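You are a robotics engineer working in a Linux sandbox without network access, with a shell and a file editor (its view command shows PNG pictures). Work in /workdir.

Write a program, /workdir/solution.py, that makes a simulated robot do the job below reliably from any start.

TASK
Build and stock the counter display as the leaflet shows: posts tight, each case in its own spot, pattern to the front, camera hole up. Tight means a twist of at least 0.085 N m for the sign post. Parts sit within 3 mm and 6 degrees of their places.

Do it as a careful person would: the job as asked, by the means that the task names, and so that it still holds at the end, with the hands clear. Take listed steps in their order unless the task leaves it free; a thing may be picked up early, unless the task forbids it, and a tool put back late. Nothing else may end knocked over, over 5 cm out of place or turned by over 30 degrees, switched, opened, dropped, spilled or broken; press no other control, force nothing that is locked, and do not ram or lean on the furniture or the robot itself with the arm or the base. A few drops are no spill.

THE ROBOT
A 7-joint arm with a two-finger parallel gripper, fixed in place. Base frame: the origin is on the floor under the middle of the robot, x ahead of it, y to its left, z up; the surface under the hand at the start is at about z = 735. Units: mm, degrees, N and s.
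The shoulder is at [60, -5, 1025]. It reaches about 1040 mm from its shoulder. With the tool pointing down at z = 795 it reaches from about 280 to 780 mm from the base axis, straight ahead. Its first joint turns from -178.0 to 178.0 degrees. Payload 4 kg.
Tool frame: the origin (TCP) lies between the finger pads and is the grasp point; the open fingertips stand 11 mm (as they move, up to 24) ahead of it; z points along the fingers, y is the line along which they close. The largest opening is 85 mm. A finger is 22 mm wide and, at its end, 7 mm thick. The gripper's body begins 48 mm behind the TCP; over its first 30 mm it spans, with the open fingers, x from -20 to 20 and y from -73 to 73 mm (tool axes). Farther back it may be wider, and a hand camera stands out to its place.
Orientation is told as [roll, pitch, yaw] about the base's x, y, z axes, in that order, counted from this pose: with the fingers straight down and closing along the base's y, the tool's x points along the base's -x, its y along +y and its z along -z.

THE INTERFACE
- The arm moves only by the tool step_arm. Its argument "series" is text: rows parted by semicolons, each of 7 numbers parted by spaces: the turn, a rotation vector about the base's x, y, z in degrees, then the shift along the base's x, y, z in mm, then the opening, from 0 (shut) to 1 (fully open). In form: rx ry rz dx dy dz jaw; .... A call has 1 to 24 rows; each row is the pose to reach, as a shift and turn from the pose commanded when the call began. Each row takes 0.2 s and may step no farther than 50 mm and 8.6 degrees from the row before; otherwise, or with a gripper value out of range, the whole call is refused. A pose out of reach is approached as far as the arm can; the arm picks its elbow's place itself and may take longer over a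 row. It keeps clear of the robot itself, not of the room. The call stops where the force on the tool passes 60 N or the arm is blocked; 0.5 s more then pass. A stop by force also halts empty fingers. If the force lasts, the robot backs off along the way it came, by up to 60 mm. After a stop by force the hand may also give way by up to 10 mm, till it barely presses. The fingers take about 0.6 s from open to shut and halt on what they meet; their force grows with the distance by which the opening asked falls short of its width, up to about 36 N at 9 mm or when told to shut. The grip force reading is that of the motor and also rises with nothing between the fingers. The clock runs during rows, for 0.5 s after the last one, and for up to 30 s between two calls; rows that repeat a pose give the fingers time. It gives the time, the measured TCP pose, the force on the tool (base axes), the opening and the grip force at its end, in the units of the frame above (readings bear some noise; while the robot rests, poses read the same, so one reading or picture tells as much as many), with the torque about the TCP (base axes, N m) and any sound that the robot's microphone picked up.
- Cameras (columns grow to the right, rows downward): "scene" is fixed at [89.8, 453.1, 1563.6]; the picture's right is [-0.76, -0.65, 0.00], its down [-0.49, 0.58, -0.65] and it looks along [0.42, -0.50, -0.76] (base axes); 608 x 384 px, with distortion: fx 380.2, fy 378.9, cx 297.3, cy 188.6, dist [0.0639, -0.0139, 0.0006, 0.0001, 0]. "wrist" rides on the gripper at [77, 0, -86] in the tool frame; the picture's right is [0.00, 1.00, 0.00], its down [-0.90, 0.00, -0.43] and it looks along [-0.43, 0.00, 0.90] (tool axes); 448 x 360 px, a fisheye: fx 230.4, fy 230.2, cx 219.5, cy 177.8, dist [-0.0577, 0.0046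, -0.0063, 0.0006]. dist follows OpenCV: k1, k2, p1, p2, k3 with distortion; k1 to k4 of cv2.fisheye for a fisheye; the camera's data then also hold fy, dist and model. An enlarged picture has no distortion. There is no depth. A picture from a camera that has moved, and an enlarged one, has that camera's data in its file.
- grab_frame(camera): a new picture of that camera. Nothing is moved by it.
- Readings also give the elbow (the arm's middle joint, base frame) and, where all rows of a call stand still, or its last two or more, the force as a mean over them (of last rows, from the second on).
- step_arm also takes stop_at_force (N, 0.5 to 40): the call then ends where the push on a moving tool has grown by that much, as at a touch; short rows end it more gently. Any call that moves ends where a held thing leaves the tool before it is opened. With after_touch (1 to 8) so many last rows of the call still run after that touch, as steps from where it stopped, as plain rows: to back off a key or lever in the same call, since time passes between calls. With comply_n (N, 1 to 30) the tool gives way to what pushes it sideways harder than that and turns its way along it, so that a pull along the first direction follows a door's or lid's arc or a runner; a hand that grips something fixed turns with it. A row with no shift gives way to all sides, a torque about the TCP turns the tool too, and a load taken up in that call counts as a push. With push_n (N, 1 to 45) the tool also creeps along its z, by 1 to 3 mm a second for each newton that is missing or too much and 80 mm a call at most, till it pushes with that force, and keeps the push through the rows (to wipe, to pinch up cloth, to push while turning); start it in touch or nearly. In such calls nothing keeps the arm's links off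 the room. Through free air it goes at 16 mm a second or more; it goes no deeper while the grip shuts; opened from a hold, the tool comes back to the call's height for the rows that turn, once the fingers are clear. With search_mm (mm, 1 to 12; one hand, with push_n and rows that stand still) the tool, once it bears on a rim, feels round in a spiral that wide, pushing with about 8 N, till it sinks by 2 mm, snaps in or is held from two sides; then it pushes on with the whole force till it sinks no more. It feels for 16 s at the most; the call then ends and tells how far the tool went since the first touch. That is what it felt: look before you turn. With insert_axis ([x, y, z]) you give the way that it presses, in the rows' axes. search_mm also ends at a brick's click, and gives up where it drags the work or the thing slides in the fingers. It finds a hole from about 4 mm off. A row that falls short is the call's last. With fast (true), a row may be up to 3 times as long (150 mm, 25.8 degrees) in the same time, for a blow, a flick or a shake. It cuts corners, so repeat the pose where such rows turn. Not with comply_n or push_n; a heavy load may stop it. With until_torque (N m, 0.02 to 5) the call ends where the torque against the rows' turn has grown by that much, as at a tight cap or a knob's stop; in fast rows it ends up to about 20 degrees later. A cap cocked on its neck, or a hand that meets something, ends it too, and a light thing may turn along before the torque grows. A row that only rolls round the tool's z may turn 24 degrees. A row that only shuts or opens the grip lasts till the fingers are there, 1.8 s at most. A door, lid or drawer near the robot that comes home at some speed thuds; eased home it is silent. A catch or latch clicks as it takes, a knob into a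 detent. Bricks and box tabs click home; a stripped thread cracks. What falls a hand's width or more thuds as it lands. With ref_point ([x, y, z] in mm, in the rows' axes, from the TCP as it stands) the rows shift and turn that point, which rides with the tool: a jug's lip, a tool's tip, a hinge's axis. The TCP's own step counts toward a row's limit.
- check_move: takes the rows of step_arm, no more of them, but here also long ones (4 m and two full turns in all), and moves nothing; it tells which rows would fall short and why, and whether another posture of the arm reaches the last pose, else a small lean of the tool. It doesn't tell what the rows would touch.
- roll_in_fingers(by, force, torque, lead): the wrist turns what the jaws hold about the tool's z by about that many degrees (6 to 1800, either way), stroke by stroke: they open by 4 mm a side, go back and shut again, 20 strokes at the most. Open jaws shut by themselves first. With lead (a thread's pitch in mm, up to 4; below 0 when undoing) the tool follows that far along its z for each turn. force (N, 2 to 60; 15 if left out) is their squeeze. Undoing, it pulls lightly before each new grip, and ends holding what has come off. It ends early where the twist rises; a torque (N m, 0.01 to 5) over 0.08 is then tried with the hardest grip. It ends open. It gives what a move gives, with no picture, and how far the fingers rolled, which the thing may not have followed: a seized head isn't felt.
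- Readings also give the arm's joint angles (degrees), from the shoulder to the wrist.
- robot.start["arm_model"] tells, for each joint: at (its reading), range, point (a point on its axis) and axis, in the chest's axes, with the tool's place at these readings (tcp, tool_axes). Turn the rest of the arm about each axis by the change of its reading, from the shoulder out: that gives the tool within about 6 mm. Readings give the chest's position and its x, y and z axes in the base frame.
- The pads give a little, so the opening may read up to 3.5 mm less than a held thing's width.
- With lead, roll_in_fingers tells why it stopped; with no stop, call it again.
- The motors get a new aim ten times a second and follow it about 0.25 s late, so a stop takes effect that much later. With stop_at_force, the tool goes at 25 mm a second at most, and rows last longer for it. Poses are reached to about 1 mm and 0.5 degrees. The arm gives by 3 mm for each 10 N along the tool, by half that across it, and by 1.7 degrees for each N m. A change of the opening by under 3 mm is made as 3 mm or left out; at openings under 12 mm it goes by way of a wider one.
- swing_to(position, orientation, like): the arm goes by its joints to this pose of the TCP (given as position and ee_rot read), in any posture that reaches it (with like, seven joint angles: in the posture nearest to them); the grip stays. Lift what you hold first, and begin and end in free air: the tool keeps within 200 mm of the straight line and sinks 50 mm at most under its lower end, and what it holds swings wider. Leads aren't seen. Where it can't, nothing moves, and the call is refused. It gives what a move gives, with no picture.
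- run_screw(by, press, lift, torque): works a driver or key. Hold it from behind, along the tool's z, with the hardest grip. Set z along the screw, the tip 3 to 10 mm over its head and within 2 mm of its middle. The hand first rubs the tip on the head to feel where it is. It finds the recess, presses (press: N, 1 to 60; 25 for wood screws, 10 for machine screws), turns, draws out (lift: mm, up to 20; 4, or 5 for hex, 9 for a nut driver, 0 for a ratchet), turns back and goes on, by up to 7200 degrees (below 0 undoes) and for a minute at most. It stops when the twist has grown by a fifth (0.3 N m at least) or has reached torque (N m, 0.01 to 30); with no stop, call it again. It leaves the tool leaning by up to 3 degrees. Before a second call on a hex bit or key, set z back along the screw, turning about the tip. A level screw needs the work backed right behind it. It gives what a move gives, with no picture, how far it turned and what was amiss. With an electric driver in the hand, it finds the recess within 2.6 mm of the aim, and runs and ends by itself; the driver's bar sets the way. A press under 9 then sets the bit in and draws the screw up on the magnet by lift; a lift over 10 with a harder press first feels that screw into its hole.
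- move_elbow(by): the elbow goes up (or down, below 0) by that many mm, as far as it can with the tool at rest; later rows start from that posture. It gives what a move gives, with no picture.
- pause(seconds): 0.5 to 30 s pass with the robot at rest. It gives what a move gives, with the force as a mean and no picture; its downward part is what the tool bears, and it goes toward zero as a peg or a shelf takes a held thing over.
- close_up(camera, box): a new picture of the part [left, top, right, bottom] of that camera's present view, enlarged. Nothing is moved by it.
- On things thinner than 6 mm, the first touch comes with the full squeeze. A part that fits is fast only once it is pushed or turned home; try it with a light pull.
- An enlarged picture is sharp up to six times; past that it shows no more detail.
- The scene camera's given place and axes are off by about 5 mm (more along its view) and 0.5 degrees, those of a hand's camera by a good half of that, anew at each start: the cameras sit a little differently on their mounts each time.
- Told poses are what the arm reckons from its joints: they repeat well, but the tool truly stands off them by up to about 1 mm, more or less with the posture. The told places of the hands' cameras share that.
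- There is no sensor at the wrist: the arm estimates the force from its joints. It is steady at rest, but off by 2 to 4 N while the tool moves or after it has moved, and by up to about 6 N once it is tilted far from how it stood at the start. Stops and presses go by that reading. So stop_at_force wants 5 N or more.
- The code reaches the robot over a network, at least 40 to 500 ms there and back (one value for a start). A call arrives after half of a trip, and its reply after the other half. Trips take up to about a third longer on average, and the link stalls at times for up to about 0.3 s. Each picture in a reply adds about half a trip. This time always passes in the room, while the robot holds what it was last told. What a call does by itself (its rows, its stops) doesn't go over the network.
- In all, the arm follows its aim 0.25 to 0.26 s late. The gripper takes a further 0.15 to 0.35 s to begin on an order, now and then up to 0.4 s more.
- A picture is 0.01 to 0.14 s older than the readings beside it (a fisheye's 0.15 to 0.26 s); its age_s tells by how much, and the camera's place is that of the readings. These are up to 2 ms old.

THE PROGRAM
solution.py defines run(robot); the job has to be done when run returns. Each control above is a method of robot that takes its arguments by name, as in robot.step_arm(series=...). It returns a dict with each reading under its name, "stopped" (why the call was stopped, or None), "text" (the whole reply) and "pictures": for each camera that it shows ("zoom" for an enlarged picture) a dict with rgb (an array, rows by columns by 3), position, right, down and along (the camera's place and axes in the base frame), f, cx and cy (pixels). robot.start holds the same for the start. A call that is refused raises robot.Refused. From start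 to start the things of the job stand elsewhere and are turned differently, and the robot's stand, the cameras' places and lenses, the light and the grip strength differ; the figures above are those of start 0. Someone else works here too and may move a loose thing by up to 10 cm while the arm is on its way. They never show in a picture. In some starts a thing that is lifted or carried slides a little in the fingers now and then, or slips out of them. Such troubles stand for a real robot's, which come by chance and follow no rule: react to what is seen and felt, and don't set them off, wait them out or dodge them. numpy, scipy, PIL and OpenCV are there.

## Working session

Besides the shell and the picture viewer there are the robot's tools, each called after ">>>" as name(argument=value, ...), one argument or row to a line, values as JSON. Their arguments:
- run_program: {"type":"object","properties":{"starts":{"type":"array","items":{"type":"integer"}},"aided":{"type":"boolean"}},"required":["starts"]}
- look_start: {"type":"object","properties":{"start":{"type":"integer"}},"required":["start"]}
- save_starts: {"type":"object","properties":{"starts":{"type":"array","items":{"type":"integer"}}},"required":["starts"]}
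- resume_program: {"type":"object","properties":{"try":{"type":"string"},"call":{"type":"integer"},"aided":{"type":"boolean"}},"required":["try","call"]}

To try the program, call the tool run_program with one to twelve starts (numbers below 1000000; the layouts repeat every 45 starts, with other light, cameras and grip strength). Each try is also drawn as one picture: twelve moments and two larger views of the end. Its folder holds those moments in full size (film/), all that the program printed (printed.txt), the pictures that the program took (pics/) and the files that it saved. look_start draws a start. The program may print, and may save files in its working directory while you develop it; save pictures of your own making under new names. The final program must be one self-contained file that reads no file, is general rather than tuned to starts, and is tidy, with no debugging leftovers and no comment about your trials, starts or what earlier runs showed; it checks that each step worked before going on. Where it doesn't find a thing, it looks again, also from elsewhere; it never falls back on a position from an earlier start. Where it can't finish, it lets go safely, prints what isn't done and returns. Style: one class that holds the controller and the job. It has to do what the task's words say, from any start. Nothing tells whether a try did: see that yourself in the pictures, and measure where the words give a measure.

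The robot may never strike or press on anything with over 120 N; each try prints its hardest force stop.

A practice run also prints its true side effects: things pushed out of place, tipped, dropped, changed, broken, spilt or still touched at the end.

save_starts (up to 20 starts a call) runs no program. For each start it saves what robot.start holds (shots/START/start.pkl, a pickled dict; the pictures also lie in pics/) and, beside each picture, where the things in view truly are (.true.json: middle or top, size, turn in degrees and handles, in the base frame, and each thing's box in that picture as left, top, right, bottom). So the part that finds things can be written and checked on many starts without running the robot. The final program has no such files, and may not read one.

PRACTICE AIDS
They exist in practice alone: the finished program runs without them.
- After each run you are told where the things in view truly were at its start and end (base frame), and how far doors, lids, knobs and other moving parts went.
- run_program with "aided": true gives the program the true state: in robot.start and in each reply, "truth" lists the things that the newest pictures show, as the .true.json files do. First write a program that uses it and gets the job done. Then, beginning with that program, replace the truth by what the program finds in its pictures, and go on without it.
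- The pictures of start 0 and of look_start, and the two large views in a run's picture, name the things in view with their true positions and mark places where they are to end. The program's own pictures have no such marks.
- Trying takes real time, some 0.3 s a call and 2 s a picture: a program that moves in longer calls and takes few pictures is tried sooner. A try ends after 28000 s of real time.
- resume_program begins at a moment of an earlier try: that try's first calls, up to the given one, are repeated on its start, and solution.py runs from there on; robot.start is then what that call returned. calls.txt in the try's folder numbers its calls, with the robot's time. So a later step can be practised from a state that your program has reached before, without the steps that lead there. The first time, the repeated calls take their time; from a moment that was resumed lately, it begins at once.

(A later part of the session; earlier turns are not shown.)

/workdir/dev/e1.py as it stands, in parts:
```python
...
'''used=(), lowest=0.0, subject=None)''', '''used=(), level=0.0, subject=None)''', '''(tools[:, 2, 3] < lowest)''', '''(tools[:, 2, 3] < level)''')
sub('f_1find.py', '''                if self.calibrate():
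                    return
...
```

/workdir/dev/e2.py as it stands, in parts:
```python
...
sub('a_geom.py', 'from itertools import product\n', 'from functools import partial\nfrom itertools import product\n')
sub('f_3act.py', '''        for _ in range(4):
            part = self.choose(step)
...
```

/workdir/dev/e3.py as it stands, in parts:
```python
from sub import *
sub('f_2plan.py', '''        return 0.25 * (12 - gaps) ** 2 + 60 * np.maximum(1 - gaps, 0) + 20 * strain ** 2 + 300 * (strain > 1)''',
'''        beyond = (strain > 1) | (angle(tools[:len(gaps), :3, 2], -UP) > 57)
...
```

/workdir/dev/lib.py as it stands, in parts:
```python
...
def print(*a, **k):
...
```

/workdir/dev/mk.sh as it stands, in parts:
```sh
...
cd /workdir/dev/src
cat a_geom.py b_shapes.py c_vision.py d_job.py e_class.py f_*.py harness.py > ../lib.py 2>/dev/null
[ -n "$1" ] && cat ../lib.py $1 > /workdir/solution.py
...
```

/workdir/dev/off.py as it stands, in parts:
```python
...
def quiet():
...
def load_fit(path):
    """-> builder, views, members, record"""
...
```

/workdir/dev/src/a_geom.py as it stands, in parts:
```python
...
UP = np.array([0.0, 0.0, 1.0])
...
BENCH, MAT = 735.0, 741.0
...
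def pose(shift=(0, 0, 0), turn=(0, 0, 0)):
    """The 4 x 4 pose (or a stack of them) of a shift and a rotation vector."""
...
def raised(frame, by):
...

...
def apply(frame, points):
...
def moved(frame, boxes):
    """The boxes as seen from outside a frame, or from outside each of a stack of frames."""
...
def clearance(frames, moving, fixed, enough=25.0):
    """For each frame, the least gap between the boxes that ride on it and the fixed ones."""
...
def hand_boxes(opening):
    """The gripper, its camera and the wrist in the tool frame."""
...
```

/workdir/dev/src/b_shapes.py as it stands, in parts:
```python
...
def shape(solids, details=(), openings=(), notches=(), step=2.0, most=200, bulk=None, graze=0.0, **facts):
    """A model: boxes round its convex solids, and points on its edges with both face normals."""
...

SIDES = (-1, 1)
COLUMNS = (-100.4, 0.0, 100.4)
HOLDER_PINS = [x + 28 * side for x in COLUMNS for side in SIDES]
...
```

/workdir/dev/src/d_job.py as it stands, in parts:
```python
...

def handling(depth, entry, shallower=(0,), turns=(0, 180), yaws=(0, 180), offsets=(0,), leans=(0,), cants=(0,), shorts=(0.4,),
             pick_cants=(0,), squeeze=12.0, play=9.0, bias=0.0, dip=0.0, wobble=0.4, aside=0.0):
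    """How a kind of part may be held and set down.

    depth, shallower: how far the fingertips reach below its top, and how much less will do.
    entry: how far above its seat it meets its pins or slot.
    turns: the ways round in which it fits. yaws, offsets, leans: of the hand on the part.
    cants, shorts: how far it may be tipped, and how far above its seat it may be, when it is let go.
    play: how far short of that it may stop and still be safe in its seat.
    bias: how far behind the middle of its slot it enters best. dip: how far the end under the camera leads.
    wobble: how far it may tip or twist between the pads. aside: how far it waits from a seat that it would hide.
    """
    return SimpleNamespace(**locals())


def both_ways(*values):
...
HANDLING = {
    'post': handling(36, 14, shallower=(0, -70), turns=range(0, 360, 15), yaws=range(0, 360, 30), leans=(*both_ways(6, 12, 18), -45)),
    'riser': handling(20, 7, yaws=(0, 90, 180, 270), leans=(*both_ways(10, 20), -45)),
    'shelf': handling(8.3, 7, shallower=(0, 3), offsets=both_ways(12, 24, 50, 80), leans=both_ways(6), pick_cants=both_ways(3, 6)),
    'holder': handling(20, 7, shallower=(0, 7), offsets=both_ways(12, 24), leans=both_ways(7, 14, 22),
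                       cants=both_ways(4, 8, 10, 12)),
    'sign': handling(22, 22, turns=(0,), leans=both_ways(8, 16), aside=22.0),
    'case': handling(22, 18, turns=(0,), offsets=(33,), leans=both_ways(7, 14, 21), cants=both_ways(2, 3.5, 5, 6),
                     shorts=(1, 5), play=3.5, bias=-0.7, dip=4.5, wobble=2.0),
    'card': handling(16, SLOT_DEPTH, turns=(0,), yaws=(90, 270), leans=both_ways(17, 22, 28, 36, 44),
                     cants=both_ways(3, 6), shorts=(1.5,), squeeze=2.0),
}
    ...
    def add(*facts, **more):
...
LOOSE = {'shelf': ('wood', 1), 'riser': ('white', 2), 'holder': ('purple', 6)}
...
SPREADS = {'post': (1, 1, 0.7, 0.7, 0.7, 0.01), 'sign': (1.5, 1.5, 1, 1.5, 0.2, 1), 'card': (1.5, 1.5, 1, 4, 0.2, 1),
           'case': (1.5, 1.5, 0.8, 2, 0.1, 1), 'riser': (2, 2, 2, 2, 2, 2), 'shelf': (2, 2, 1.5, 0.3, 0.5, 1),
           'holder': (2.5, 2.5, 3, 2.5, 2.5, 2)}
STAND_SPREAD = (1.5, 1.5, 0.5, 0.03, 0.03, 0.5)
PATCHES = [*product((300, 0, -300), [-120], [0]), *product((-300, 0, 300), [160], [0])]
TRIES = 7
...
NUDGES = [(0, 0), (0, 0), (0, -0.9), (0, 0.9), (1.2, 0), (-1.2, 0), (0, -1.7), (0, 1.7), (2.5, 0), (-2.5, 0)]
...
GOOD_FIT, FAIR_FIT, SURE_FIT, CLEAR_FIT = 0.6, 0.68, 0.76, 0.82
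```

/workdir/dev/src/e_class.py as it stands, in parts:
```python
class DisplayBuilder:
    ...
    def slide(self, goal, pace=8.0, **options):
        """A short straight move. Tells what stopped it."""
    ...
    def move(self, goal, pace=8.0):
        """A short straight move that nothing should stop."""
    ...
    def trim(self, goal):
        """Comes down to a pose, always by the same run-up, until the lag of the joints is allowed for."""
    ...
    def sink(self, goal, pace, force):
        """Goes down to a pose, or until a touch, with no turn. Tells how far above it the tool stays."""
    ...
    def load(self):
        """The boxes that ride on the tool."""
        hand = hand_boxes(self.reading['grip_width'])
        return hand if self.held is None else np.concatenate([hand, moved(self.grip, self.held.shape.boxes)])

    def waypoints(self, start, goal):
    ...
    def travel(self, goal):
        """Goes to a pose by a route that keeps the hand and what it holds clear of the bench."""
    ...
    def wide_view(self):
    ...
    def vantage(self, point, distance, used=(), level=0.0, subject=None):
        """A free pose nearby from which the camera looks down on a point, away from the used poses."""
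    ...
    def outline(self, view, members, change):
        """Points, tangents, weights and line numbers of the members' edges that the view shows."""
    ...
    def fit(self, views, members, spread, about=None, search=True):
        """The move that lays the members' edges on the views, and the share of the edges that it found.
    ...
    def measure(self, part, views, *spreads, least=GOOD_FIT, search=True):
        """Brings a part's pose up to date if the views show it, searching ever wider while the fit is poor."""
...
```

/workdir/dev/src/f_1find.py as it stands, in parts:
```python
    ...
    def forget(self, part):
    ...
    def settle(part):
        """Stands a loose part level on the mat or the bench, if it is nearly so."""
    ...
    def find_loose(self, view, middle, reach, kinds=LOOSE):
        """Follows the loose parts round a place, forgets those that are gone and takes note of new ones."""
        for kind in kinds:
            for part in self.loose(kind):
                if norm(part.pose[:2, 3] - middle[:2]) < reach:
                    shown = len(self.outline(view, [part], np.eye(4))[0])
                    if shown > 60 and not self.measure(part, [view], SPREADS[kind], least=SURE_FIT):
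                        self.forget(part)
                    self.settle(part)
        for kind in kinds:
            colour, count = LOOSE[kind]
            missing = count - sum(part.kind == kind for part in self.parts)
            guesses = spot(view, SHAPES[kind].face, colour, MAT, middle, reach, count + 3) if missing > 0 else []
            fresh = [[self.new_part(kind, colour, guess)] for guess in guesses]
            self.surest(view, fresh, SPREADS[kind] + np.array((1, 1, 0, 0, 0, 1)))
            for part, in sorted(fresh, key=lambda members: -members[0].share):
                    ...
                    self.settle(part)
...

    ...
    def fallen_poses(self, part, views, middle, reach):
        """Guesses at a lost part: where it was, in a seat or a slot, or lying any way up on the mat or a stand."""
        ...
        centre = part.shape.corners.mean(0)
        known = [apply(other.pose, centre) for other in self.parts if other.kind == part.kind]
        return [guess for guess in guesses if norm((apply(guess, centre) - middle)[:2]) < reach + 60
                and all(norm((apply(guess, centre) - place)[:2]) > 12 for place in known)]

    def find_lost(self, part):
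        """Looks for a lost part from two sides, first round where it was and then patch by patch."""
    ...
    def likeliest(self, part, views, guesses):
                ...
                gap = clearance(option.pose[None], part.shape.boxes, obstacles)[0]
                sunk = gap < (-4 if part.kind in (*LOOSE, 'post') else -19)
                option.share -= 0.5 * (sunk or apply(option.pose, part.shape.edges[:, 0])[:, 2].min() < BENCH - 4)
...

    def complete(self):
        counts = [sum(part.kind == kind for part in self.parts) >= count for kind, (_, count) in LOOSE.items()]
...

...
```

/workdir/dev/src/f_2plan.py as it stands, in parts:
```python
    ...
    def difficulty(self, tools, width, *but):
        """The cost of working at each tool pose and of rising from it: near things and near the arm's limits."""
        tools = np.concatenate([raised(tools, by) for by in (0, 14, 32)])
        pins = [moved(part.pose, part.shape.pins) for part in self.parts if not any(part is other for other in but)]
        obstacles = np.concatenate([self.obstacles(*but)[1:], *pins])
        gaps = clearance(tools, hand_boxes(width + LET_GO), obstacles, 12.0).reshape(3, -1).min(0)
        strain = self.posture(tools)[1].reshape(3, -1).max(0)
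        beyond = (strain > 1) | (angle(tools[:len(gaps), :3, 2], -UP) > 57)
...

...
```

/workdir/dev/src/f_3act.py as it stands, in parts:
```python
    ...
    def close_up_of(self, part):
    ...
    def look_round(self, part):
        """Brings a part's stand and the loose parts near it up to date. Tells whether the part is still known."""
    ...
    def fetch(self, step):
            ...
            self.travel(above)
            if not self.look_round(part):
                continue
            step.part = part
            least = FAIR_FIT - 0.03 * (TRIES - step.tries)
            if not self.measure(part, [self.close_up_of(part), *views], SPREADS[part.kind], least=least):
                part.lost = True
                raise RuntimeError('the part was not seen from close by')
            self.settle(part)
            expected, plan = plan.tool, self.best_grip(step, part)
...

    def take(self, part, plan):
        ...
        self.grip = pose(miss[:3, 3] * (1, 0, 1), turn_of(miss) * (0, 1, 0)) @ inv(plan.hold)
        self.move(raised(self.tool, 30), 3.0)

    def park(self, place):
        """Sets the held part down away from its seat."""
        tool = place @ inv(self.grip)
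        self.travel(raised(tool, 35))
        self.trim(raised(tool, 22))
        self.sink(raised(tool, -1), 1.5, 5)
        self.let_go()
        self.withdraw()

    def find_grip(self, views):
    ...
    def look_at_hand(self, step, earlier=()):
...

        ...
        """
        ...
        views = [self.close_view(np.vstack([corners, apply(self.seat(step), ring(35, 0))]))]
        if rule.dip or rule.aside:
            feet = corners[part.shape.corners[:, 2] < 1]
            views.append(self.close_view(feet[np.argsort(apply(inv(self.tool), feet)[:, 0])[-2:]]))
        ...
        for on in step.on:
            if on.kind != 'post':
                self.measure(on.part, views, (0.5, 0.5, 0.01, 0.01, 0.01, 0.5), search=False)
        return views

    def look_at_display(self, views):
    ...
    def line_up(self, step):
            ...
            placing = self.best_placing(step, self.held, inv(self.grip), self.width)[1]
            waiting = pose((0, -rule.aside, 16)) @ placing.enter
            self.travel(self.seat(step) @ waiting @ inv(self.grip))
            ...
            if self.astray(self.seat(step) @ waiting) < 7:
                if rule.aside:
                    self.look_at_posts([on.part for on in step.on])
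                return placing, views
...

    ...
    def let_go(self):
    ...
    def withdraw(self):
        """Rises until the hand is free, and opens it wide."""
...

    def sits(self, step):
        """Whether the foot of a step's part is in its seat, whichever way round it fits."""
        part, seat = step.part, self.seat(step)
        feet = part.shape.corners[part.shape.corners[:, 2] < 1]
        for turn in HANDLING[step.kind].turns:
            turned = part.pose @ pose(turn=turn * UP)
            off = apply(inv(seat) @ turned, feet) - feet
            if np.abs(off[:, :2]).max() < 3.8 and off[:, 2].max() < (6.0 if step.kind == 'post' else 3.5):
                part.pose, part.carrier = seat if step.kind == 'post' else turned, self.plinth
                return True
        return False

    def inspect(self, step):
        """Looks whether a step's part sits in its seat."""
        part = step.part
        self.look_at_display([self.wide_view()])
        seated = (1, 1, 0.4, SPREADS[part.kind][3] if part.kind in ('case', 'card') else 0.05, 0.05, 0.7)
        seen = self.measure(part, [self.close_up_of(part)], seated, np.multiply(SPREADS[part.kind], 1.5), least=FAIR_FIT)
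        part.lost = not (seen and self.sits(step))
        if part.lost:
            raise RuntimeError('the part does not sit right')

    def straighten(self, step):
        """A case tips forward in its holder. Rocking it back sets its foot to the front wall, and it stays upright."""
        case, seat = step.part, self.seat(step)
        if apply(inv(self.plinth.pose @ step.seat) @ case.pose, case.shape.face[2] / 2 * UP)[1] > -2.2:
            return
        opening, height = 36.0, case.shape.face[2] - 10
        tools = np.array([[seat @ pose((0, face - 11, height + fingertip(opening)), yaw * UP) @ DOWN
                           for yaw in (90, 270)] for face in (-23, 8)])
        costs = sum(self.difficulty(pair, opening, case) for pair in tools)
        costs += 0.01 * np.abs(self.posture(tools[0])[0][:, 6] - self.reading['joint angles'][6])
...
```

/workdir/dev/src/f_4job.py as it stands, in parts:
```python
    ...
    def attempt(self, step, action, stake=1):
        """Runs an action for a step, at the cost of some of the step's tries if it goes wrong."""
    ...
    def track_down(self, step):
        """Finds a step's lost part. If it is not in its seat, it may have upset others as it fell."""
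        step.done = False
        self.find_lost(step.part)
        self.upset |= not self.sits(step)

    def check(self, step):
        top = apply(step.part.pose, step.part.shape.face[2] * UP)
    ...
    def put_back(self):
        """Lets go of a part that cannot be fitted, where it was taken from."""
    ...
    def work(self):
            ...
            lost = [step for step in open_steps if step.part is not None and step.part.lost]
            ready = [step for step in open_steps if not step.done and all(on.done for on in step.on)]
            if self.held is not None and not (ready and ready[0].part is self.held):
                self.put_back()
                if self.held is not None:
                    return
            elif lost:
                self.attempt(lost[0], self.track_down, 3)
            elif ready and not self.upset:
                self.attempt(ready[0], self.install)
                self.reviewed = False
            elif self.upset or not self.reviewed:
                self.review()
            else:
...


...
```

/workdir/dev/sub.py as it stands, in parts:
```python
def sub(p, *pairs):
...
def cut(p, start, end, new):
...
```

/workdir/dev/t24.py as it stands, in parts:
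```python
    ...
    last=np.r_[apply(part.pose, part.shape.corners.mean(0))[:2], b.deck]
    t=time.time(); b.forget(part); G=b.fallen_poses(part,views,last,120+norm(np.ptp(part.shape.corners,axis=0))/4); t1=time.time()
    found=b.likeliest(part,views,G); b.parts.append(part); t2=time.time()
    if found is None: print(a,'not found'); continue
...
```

```bash
cd /workdir/dev; python - <<'E'
import glob,pickle,os,numpy as np,collections
np.set_printoptions(precision=2,suppress=True)
for run in sorted(glob.glob('/workdir/runs/029_*'))+['/workdir/runs/032_start%d'%k for k in (2,3,4,15,9,13,0)]:
    row=[]
    for f in sorted(glob.glob(run+'/fits/*_holder.pkl'),key=lambda f:int(f.split('_')[-2])):
        d=pickle.load(open(f,'rb')); n=int(os.path.basename(f).split('_')[0])
        if tuple(d['spread'][:3])==(0.5,0.5,0.01) and n<900 and d['share']<0.65: row.append('%d:%.2f'%(n,d['share']))
    print(run[14:],*row)
E
cd ../runs; python ../tmp/mont.py ../tmp/m.png 4 0.44 029_start9/ov/671_342_holder0.jpg 029_start9/ov/671_342_holder1.jpg 029_start11/ov/270_150_shelf0.jpg 032_start0/ov/666_305_holder1.jpg
```

```text
029_start11
029_start15
029_start2
029_start5
029_start6
029_start7
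029_start8
029_start9 671:0.31 675:0.37 684:0.50 688:0.44 692:0.56 701:0.43 705:0.60 713:0.52 717:0.58 725:0.58 729:0.49 737:0.63 741:0.62 749:0.57 753:0.52 763:0.60 767:0.44 776:0.55 780:0.41 788:0.48 792:0.58 805:0.59 809:0.57 817:0.54 821:0.52 837:0.56 846:0.59 850:0.48 858:0.56 862:0.48 870:0.64 874:0.52 886:0.51 895:0.63 899:0.54
032_start2
032_start3
032_start4
032_start15
032_start9
032_start13
032_start0 661:0.45 666:0.35 670:0.37
```

View /workdir/tmp/m.png

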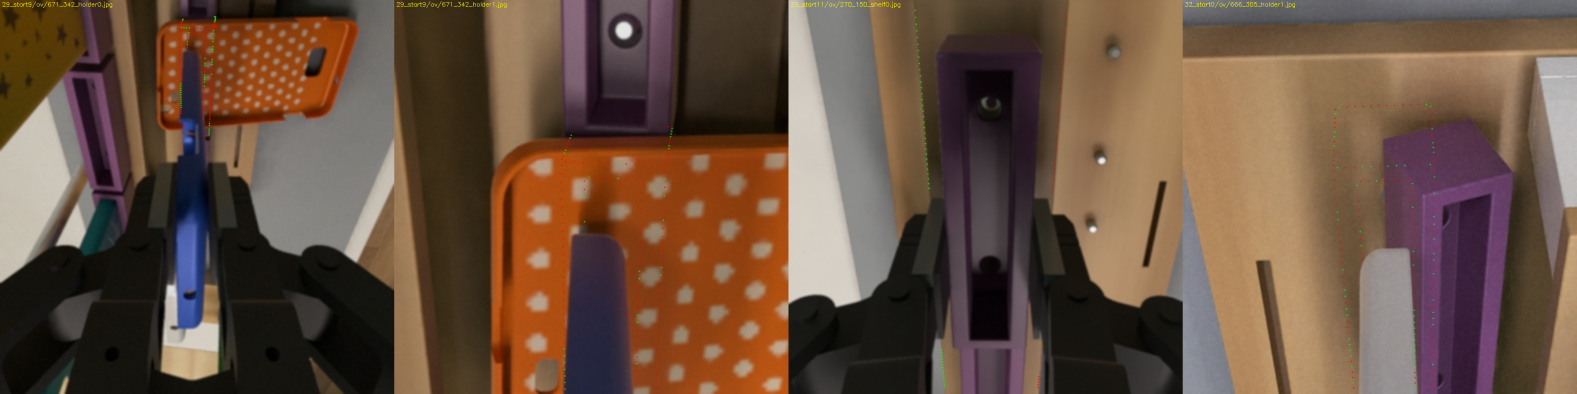

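```bash
cd /workdir/dev; cp -r src ../tmp/src_032; python - <<'E'
from sub import *
cut('d_job.py', "def handling(", "    \"\"\"How a kind", """def handling(depth, entry, shallower=(0,), turns=(0, 180), yaws=(0, 180), offsets=(0,), leans=(0,), cants=(0,),
             shorts=(0.4,), pick_cants=(0,), squeeze=12.0, play=9.0, bias=0.0, dip=0.0, wobble=0.4,
             aside=0.0, sag=18.0):
""")
sub('d_job.py', """    wobble: how far it may tip or twist between the pads. aside: how far it waits from a seat that it would hide.
""", """    wobble: how far it may tip or twist between the pads. aside: how far in front of its seat it is first measured.
    sag: the room that is kept under it on its way, in case it slides.
""",
"""    'post': handling(36, 14, shallower=(0, -70), turns=range(0, 360, 15), yaws=range(0, 360, 30), leans=(*both_ways(6, 12, 18), -45)),
""", """    'post': handling(36, 14, shallower=(0, -70), turns=range(0, 360, 15), yaws=range(0, 360, 30),
                     leans=(*both_ways(6, 12, 18), -45)),
""", "aside=22.0),", "aside=22.0, sag=4.0),", "dip=4.5, wobble=2.0),", "dip=4.5, wobble=2.0, aside=28.0, sag=24.0),",
"shorts=(1.5,), squeeze=2.0),", "shorts=(1.5,), squeeze=2.0, sag=8.0),")
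sub('e_class.py', '''        """The boxes that ride on the tool."""
        hand = hand_boxes(self.reading['grip_width'])
        return hand if self.held is None else np.concatenate([hand, moved(self.grip, self.held.shape.boxes)])
''', '''        """The boxes that ride on the tool: the hand, and what it holds, also as that would hang after a slide."""
        hand = hand_boxes(self.reading['grip_width'])
        if self.held is None:
            return hand
        sagged = self.grip @ pose(-HANDLING[self.held.kind].sag * (self.tool @ self.grip)[2, :3])
        return np.concatenate([hand, *moved(np.array([self.grip, sagged]), self.held.shape.boxes)])
''')
sub('f_2plan.py', """        tools = np.concatenate([raised(tools, by) for by in (0, 14, 32)])
""", """        tools = np.concatenate([raised(tools, by) for by in (0, 14, 32, 48)])
""", "12.0).reshape(3, -1).min(0)", "12.0).reshape(4, -1).min(0)", "[1].reshape(3, -1).max(0)", "[1].reshape(4, -1)[:3].max(0)")
sub('f_3act.py',
"""            if not self.look_round(part):
                continue
            step.part = part
            least = FAIR_FIT - 0.03 * (TRIES - step.tries)
            if not self.measure(part, [self.close_up_of(part), *views], SPREADS[part.kind], least=least):
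                part.lost = True
                raise RuntimeError('the part was not seen from close by')
""", """            count = len(self.parts)
            if not self.look_round(part):
                if part is not step.part or len(self.parts) >= count:
                    continue
                self.parts.append(part)
            step.part = part
            views.insert(0, self.close_up_of(part))
            if part.pose[2, 2] < 0.9 or count > len(self.parts) - 1:
                pass
            self.measure_closely(part, views, FAIR_FIT - 0.03 * (TRIES - step.tries))
""")
cut('f_3act.py', "            count = len(self.parts)\n", "            self.settle(part)\n            expected", """            count = len(self.parts)
            if not self.look_round(part):
                if part is step.part and len(self.parts) < count:
                    self.parts.append(part)
                    part.lost = True
                    raise RuntimeError('the part is not where it was left')
                continue
            step.part = part
            views.insert(0, self.close_up_of(part))
            if part.pose[2, 2] < 0.9:
                self.refit(part, views, end_for_end(part.shape, [part.pose]), FALLEN_ROUNDS[1:])
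            if not self.measure(part, views, SPREADS[part.kind], least=FAIR_FIT - 0.03 * (TRIES - step.tries)):
                part.lost = True
                raise RuntimeError('the part was not seen from close by')
""")
sub('f_3act.py', """        self.move(raised(self.tool, 30), 3.0)

    def park(self, place):
        \"\"\"Sets the held part down away from its seat.\"\"\"
        tool = place @ inv(self.grip)
        self.travel(raised(tool, 35))
        self.trim(raised(tool, 22))
        self.sink(raised(tool, -1), 1.5, 5)
        self.let_go()
        self.withdraw()
""", """        self.move(raised(self.tool, 26 + rule.sag), 3.0)

    def park(self, place):
        \"\"\"Sets the held part down away from its seat.\"\"\"
        self.travel(raised(place @ inv(self.grip), 26 + HANDLING[self.held.kind].sag))
        for nudge in NUDGES:
            tool = place @ pose((*nudge, 0)) @ inv(self.grip)
            self.trim(raised(tool, 22))
            if self.sink(raised(tool, -1), 1.5, 6) < 7:
                self.let_go()
                return self.withdraw()
        raise RuntimeError('the part could not be set down')
""",
"        if rule.dip or rule.aside:\n", "        if rule.aside:\n",
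"""            if on.kind != 'post':
                self.measure(on.part, views, (0.5, 0.5, 0.01, 0.01, 0.01, 0.5), search=False)
""", """            seen = on.kind == 'post' or self.measure(on.part, views, (0.5, 0.5, 0.01, 0.01, 0.01, 0.5), search=False)
            if on.kind == 'holder' and not seen and not self.measure(on.part, views, SEATED):
                on.part.lost = True
                raise RuntimeError('the holder was not seen')
""", "pose((0, -rule.aside, 16))", "pose((0, -rule.aside, 12 + rule.sag))",
"                if rule.aside:\n                    self.look_at_posts", "                if step.kind == 'sign':\n                    self.look_at_posts")
cut('f_3act.py', "    def sits(self", "    def straighten(", '''    def sits(self, step):
        """Whether the foot of a step's part is in its seat, whichever way round it fits."""
        part, seat = step.part, self.seat(step)
        feet = part.shape.corners[part.shape.corners[:, 2] < 1]
        for turn in HANDLING[step.kind].turns:
            turned = part.pose @ pose(turn=turn * UP)
            off = np.abs(apply(inv(seat) @ turned, feet) - feet)
            if off.max() < 7.0 and (off[:, 2].max() < 3.8 or step.kind == 'post'):
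                part.pose, part.carrier = turned if off.max() < 3.8 and step.kind != 'post' else seat, self.plinth
                return True
        return False

    def inspect(self, step):
        """Looks whether a step's part sits in its seat: from where the hand is, and if in doubt from other sides."""
        part, used, views = step.part, [], []
        tipping = SPREADS[part.kind][3] if part.kind in ('case', 'card') else 0.0
        spreads = np.add(SEATED, (0, 0, 0, tipping, 0, 0)), np.maximum(SPREADS[part.kind], (2, 2, 5, 0, 0, 0))
        part.lost = True
        self.look_at_display([self.wide_view()])
        for repeat in range(3):
            if repeat:
                part.pose = self.seat(step)
                self.travel(self.vantage(apply(part.pose, part.shape.face[2] * UP), 220, used, subject=part))
            used.append(self.tool)
            views = [self.close_up_of(part), *views[:1]]
            if self.measure(part, views, *spreads) and self.sits(step):
                part.lost = False
                return
        raise RuntimeError('the part does not sit right')

''')
sub('d_job.py', "STAND_SPREAD = (1.5, 1.5, 0.5, 0.03, 0.03, 0.5)\n", """STAND_SPREAD, SEATED = (1.5, 1.5, 0.5, 0.03, 0.03, 0.5), (1, 1, 0.4, 0.05, 0.05, 0.7)
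# For a fallen part: how widely a round searches, what share of edges fits by chance, and how many poses it keeps.
FALLEN_ROUNDS = ((1.0, 0.5, 8), (0.7, 0.55, 3), (0.3, 0.65, 1))
""")
sub('b_shapes.py', "SIDES = (-1, 1)\n", '''def end_for_end(model, frames):
    """The poses, and those in which a model fills the same space turned by half a turn."""
    middle = pose(model.corners.mean(0))
    return [frame @ flip for frame in frames for flip in middle @ pose(turn=180 * np.eye(4, 3)) @ inv(middle)]


SIDES = (-1, 1)
''')
cut('f_1find.py', "            self.forget(part)\n            found = self.likeliest", "    def complete(", '''            if self.refit(part, views, self.fallen_poses(part, views, middle, distance / 2), FALLEN_ROUNDS):
                part.carrier, part.lost = None, False
                return self.settle(part)
        raise RuntimeError('the part was not found')

    def refit(self, part, views, guesses, rounds):
        """Gives a part the pose that explains the most edges, if that fits well. Long parts seldom turn over."""
        size, middle = np.ptp(part.shape.corners, axis=0), pose(part.shape.corners.mean(0))
        spread = np.r_[np.maximum((size + size.max()) / 45, 4),
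                       np.minimum(900 / np.hypot(np.roll(size, 1), np.roll(size, 2)), 12)]
        obstacles, known, results = self.obstacles(part, self.held)[1:], part.pose, []
        for scale, by_chance, kept in rounds:
            results = []
            for part.pose in guesses:
                change, share = self.fit(views, [part], scale * spread, about=part.pose @ middle)
                place = change @ part.pose
                sunk = clearance(place[None], part.shape.boxes, obstacles)[0] < (-4 if part.kind in RESTING else -19)
                share -= 0.5 * (sunk or apply(place, part.shape.edges[:, 0])[:, 2].min() < BENCH - 4)
                length = sum(self.outline(view, [part], change)[2].sum() for view in views)
                results.append(((share - by_chance) * length * (1 + size.max() / 3000 * place[2, 2]), share, place))
            results = sorted(results, key=lambda result: -result[0])[:kept]
            guesses = end_for_end(part.shape, [place for _, _, place in results])
        found = bool(results) and results[0][1] >= FAIR_FIT
        part.pose = results[0][2] if found else known
        return found

''')
sub('f_1find.py', "for other in self.parts if other.kind == part.kind]\n        return [guess", "for other in self.parts if other.kind == part.kind and other is not part]\n        return [guess",
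 "if part.kind in RESTING else -19)", "if part.kind in (*LOOSE, 'post') else -19)")
sub('f_4job.py', """        step.done = False
        self.find_lost(step.part)
        self.upset |= not self.sits(step)
""", """        self.find_lost(step.part)
        if not self.sits(step):
            step.done, self.upset = False, True
""", "all(on.done for on in step.on)]", "all(on.done and not on.part.lost for on in step.on)]",
"""            if self.held is not None and not (ready and ready[0].part is self.held):
                self.put_back()
                if self.held is not None:
                    return
            elif lost:
                self.attempt(lost[0], self.track_down, 3)
""", """            if lost:
                self.attempt(lost[0], self.track_down, 3)
            elif self.held is not None and not (ready and ready[0].part is self.held):
                self.put_back()
                if self.held is not None:
                    return
""")
E
grep -n "likeliest" src/*.py t24.py; sed -i 's/t=time.time(); b.forget(part); G=/t=time.time(); G=/; s/found=b.likeliest(part,views,G); b.parts.append(part);/found=part.pose if b.refit(part,views,G,FALLEN_ROUNDS) else None; found=None if found is None else part.pose;/' t24.py; ./mk.sh main_all.py
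cat > t30.py <<'E'
from off import *
quiet()
for a in sys.argv[1:]:
    run,n=a.split(':')
    f=sorted(glob.glob(f'/workdir/runs/{run}/fits/%03d_*.pkl'%int(n)))[-1]
    b,views,m,d=load_fit(f); b.held=None; p=m[0]; p.pose=d['change']@p.pose; z=p.pose[:3,2].copy()
    ok=b.refit(p,views,end_for_end(p.shape,[p.pose]),FALLEN_ROUNDS[1:]); print(a,p.kind,ok,'flipped' if z@p.pose[:3,2]<0 else 'same',b.fit(views,m,(.1,)*6,search=False)[1],d['share'])
E
python t30.py 032_start4:277 032_start4:301 032_start4:326 032_start4:576 032_start2:390 032_start2:429 032_start2:457 031_start1:147 031_start1:173; python t24.py 032_start4:260 032_start2:369 032_start2:408
```

```text
src/d_job.py:86:# How far a held part may have slid down and swung, the likeliest first.
t24.py:21:    found=b.likeliest(part,views,G); b.parts.append(part); t2=time.time()
032_start4:277 holder True flipped 0.8291249777126248 0.7627754430087076
032_start4:301 holder True flipped 0.9836233414659376 0.9672641674786002
032_start4:326 holder True flipped 0.9253246904586944 0.7155952274449286
032_start4:576 holder True same 0.9300018758299151 0.924819778324565
032_start2:390 holder True flipped 0.876319734844121 0.6899955543941907
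032_start2:429 holder True flipped 0.9945576987729687 0.8187974977660217
032_start2:457 holder True flipped 0.9673418923756457 0.6788435611939843
031_start1:147 riser True same 0.9908572579861069 0.9908572419928694
031_start1:173 riser True same 0.9653713003100771 0.9655072628593326
032_start4:260 holder 188 0.90 [-203.   68.   -7.] [-0.03  1.    0.03] | cost 298 parks [ 0.  1. -0.] w 26.0 hold [-23.  17.  13.] [ 0.29 -0.96 -0.  ] tool [-14.  -6. 121.] t 5 16 2
032_start2:369 holder 232 0.66 [-243.   28.   -5.] [-0.   -1.   -0.05] | cost 288 parks [-0. -1. -0.] w 26.0 hold [ 17. -20.  13.] [ 0.  1. -0.] tool [  2.  -2. 133.] t 4 17 2
032_start2:408 holder 204 0.90 [ -22. -116.   -6.] [ 0.   -1.    0.02] | cost 233 parks [ 1. -0. -0.] w 26.0 hold [ 17. -14.  13.] [-0.71  0.7   0.  ] tool [-32. -32. -44.] t 3 18 4
```

```bash
cd /workdir; ls; ls dev dev/src 2>/dev/null | head -100; wc -l solution.py dev/src/*.py
```

```text
dev
pics
runs
shots
solution.py
start0
tmp
dev:
__pycache__
e1.py
e2.py
e3.py
ef.py
ex.py
go.sh
he0.pkl
kin.py
lg.sh
lib.py
m1.py
m2.py
m3.py
m4.py
m5.py
mk.sh
off.py
p1.py
p2.py
p3.py
p4.py
p5.py
p6.py
p7.py
p8.py
src
sub.py
t1.py
t10.py
t11.py
t12.py
t13.py
t14.py
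t15.py
t16.py
t17.py
t18.py
t19.py
t2.py
t20.py
t21.py
t22.py
t23.py
t24.py
t25.py
t26.py
t27.py
t28.py
t29.py
t3.py
t30.py
t4.py
t5.py
t6.py
t7.py
t8.py
t9.py
tools.py

dev/src:
a_geom.py
b_shapes.py
c_vision.py
d_job.py
e_class.py
f_1find.py
f_2plan.py
f_3act.py
f_4job.py
harness.py
main_all.py
main_collect.py
main_drop.py
main_final.py
main_photo.py
main_post.py
main_post2.py
main_prep.py
main_steps.py
main_win.py
main_x.py
  1832 solution.py
   167 dev/src/a_geom.py
   137 dev/src/b_shapes.py
   185 dev/src/c_vision.py
    94 dev/src/d_job.py
   334 dev/src/e_class.py
   246 dev/src/f_1find.py
   112 dev/src/f_2plan.py
   279 dev/src/f_3act.py
    99 dev/src/f_4job.py
   169 dev/src/harness.py
    10 dev/src/main_all.py
    17 dev/src/main_collect.py
    14 dev/src/main_drop.py
     4 dev/src/main_final.py
    23 dev/src/main_photo.py
    16 dev/src/main_post.py
    34 dev/src/main_post2.py
     6 dev/src/main_prep.py
    13 dev/src/main_steps.py
    27 dev/src/main_win.py
    20 dev/src/main_x.py
  3838 total
```

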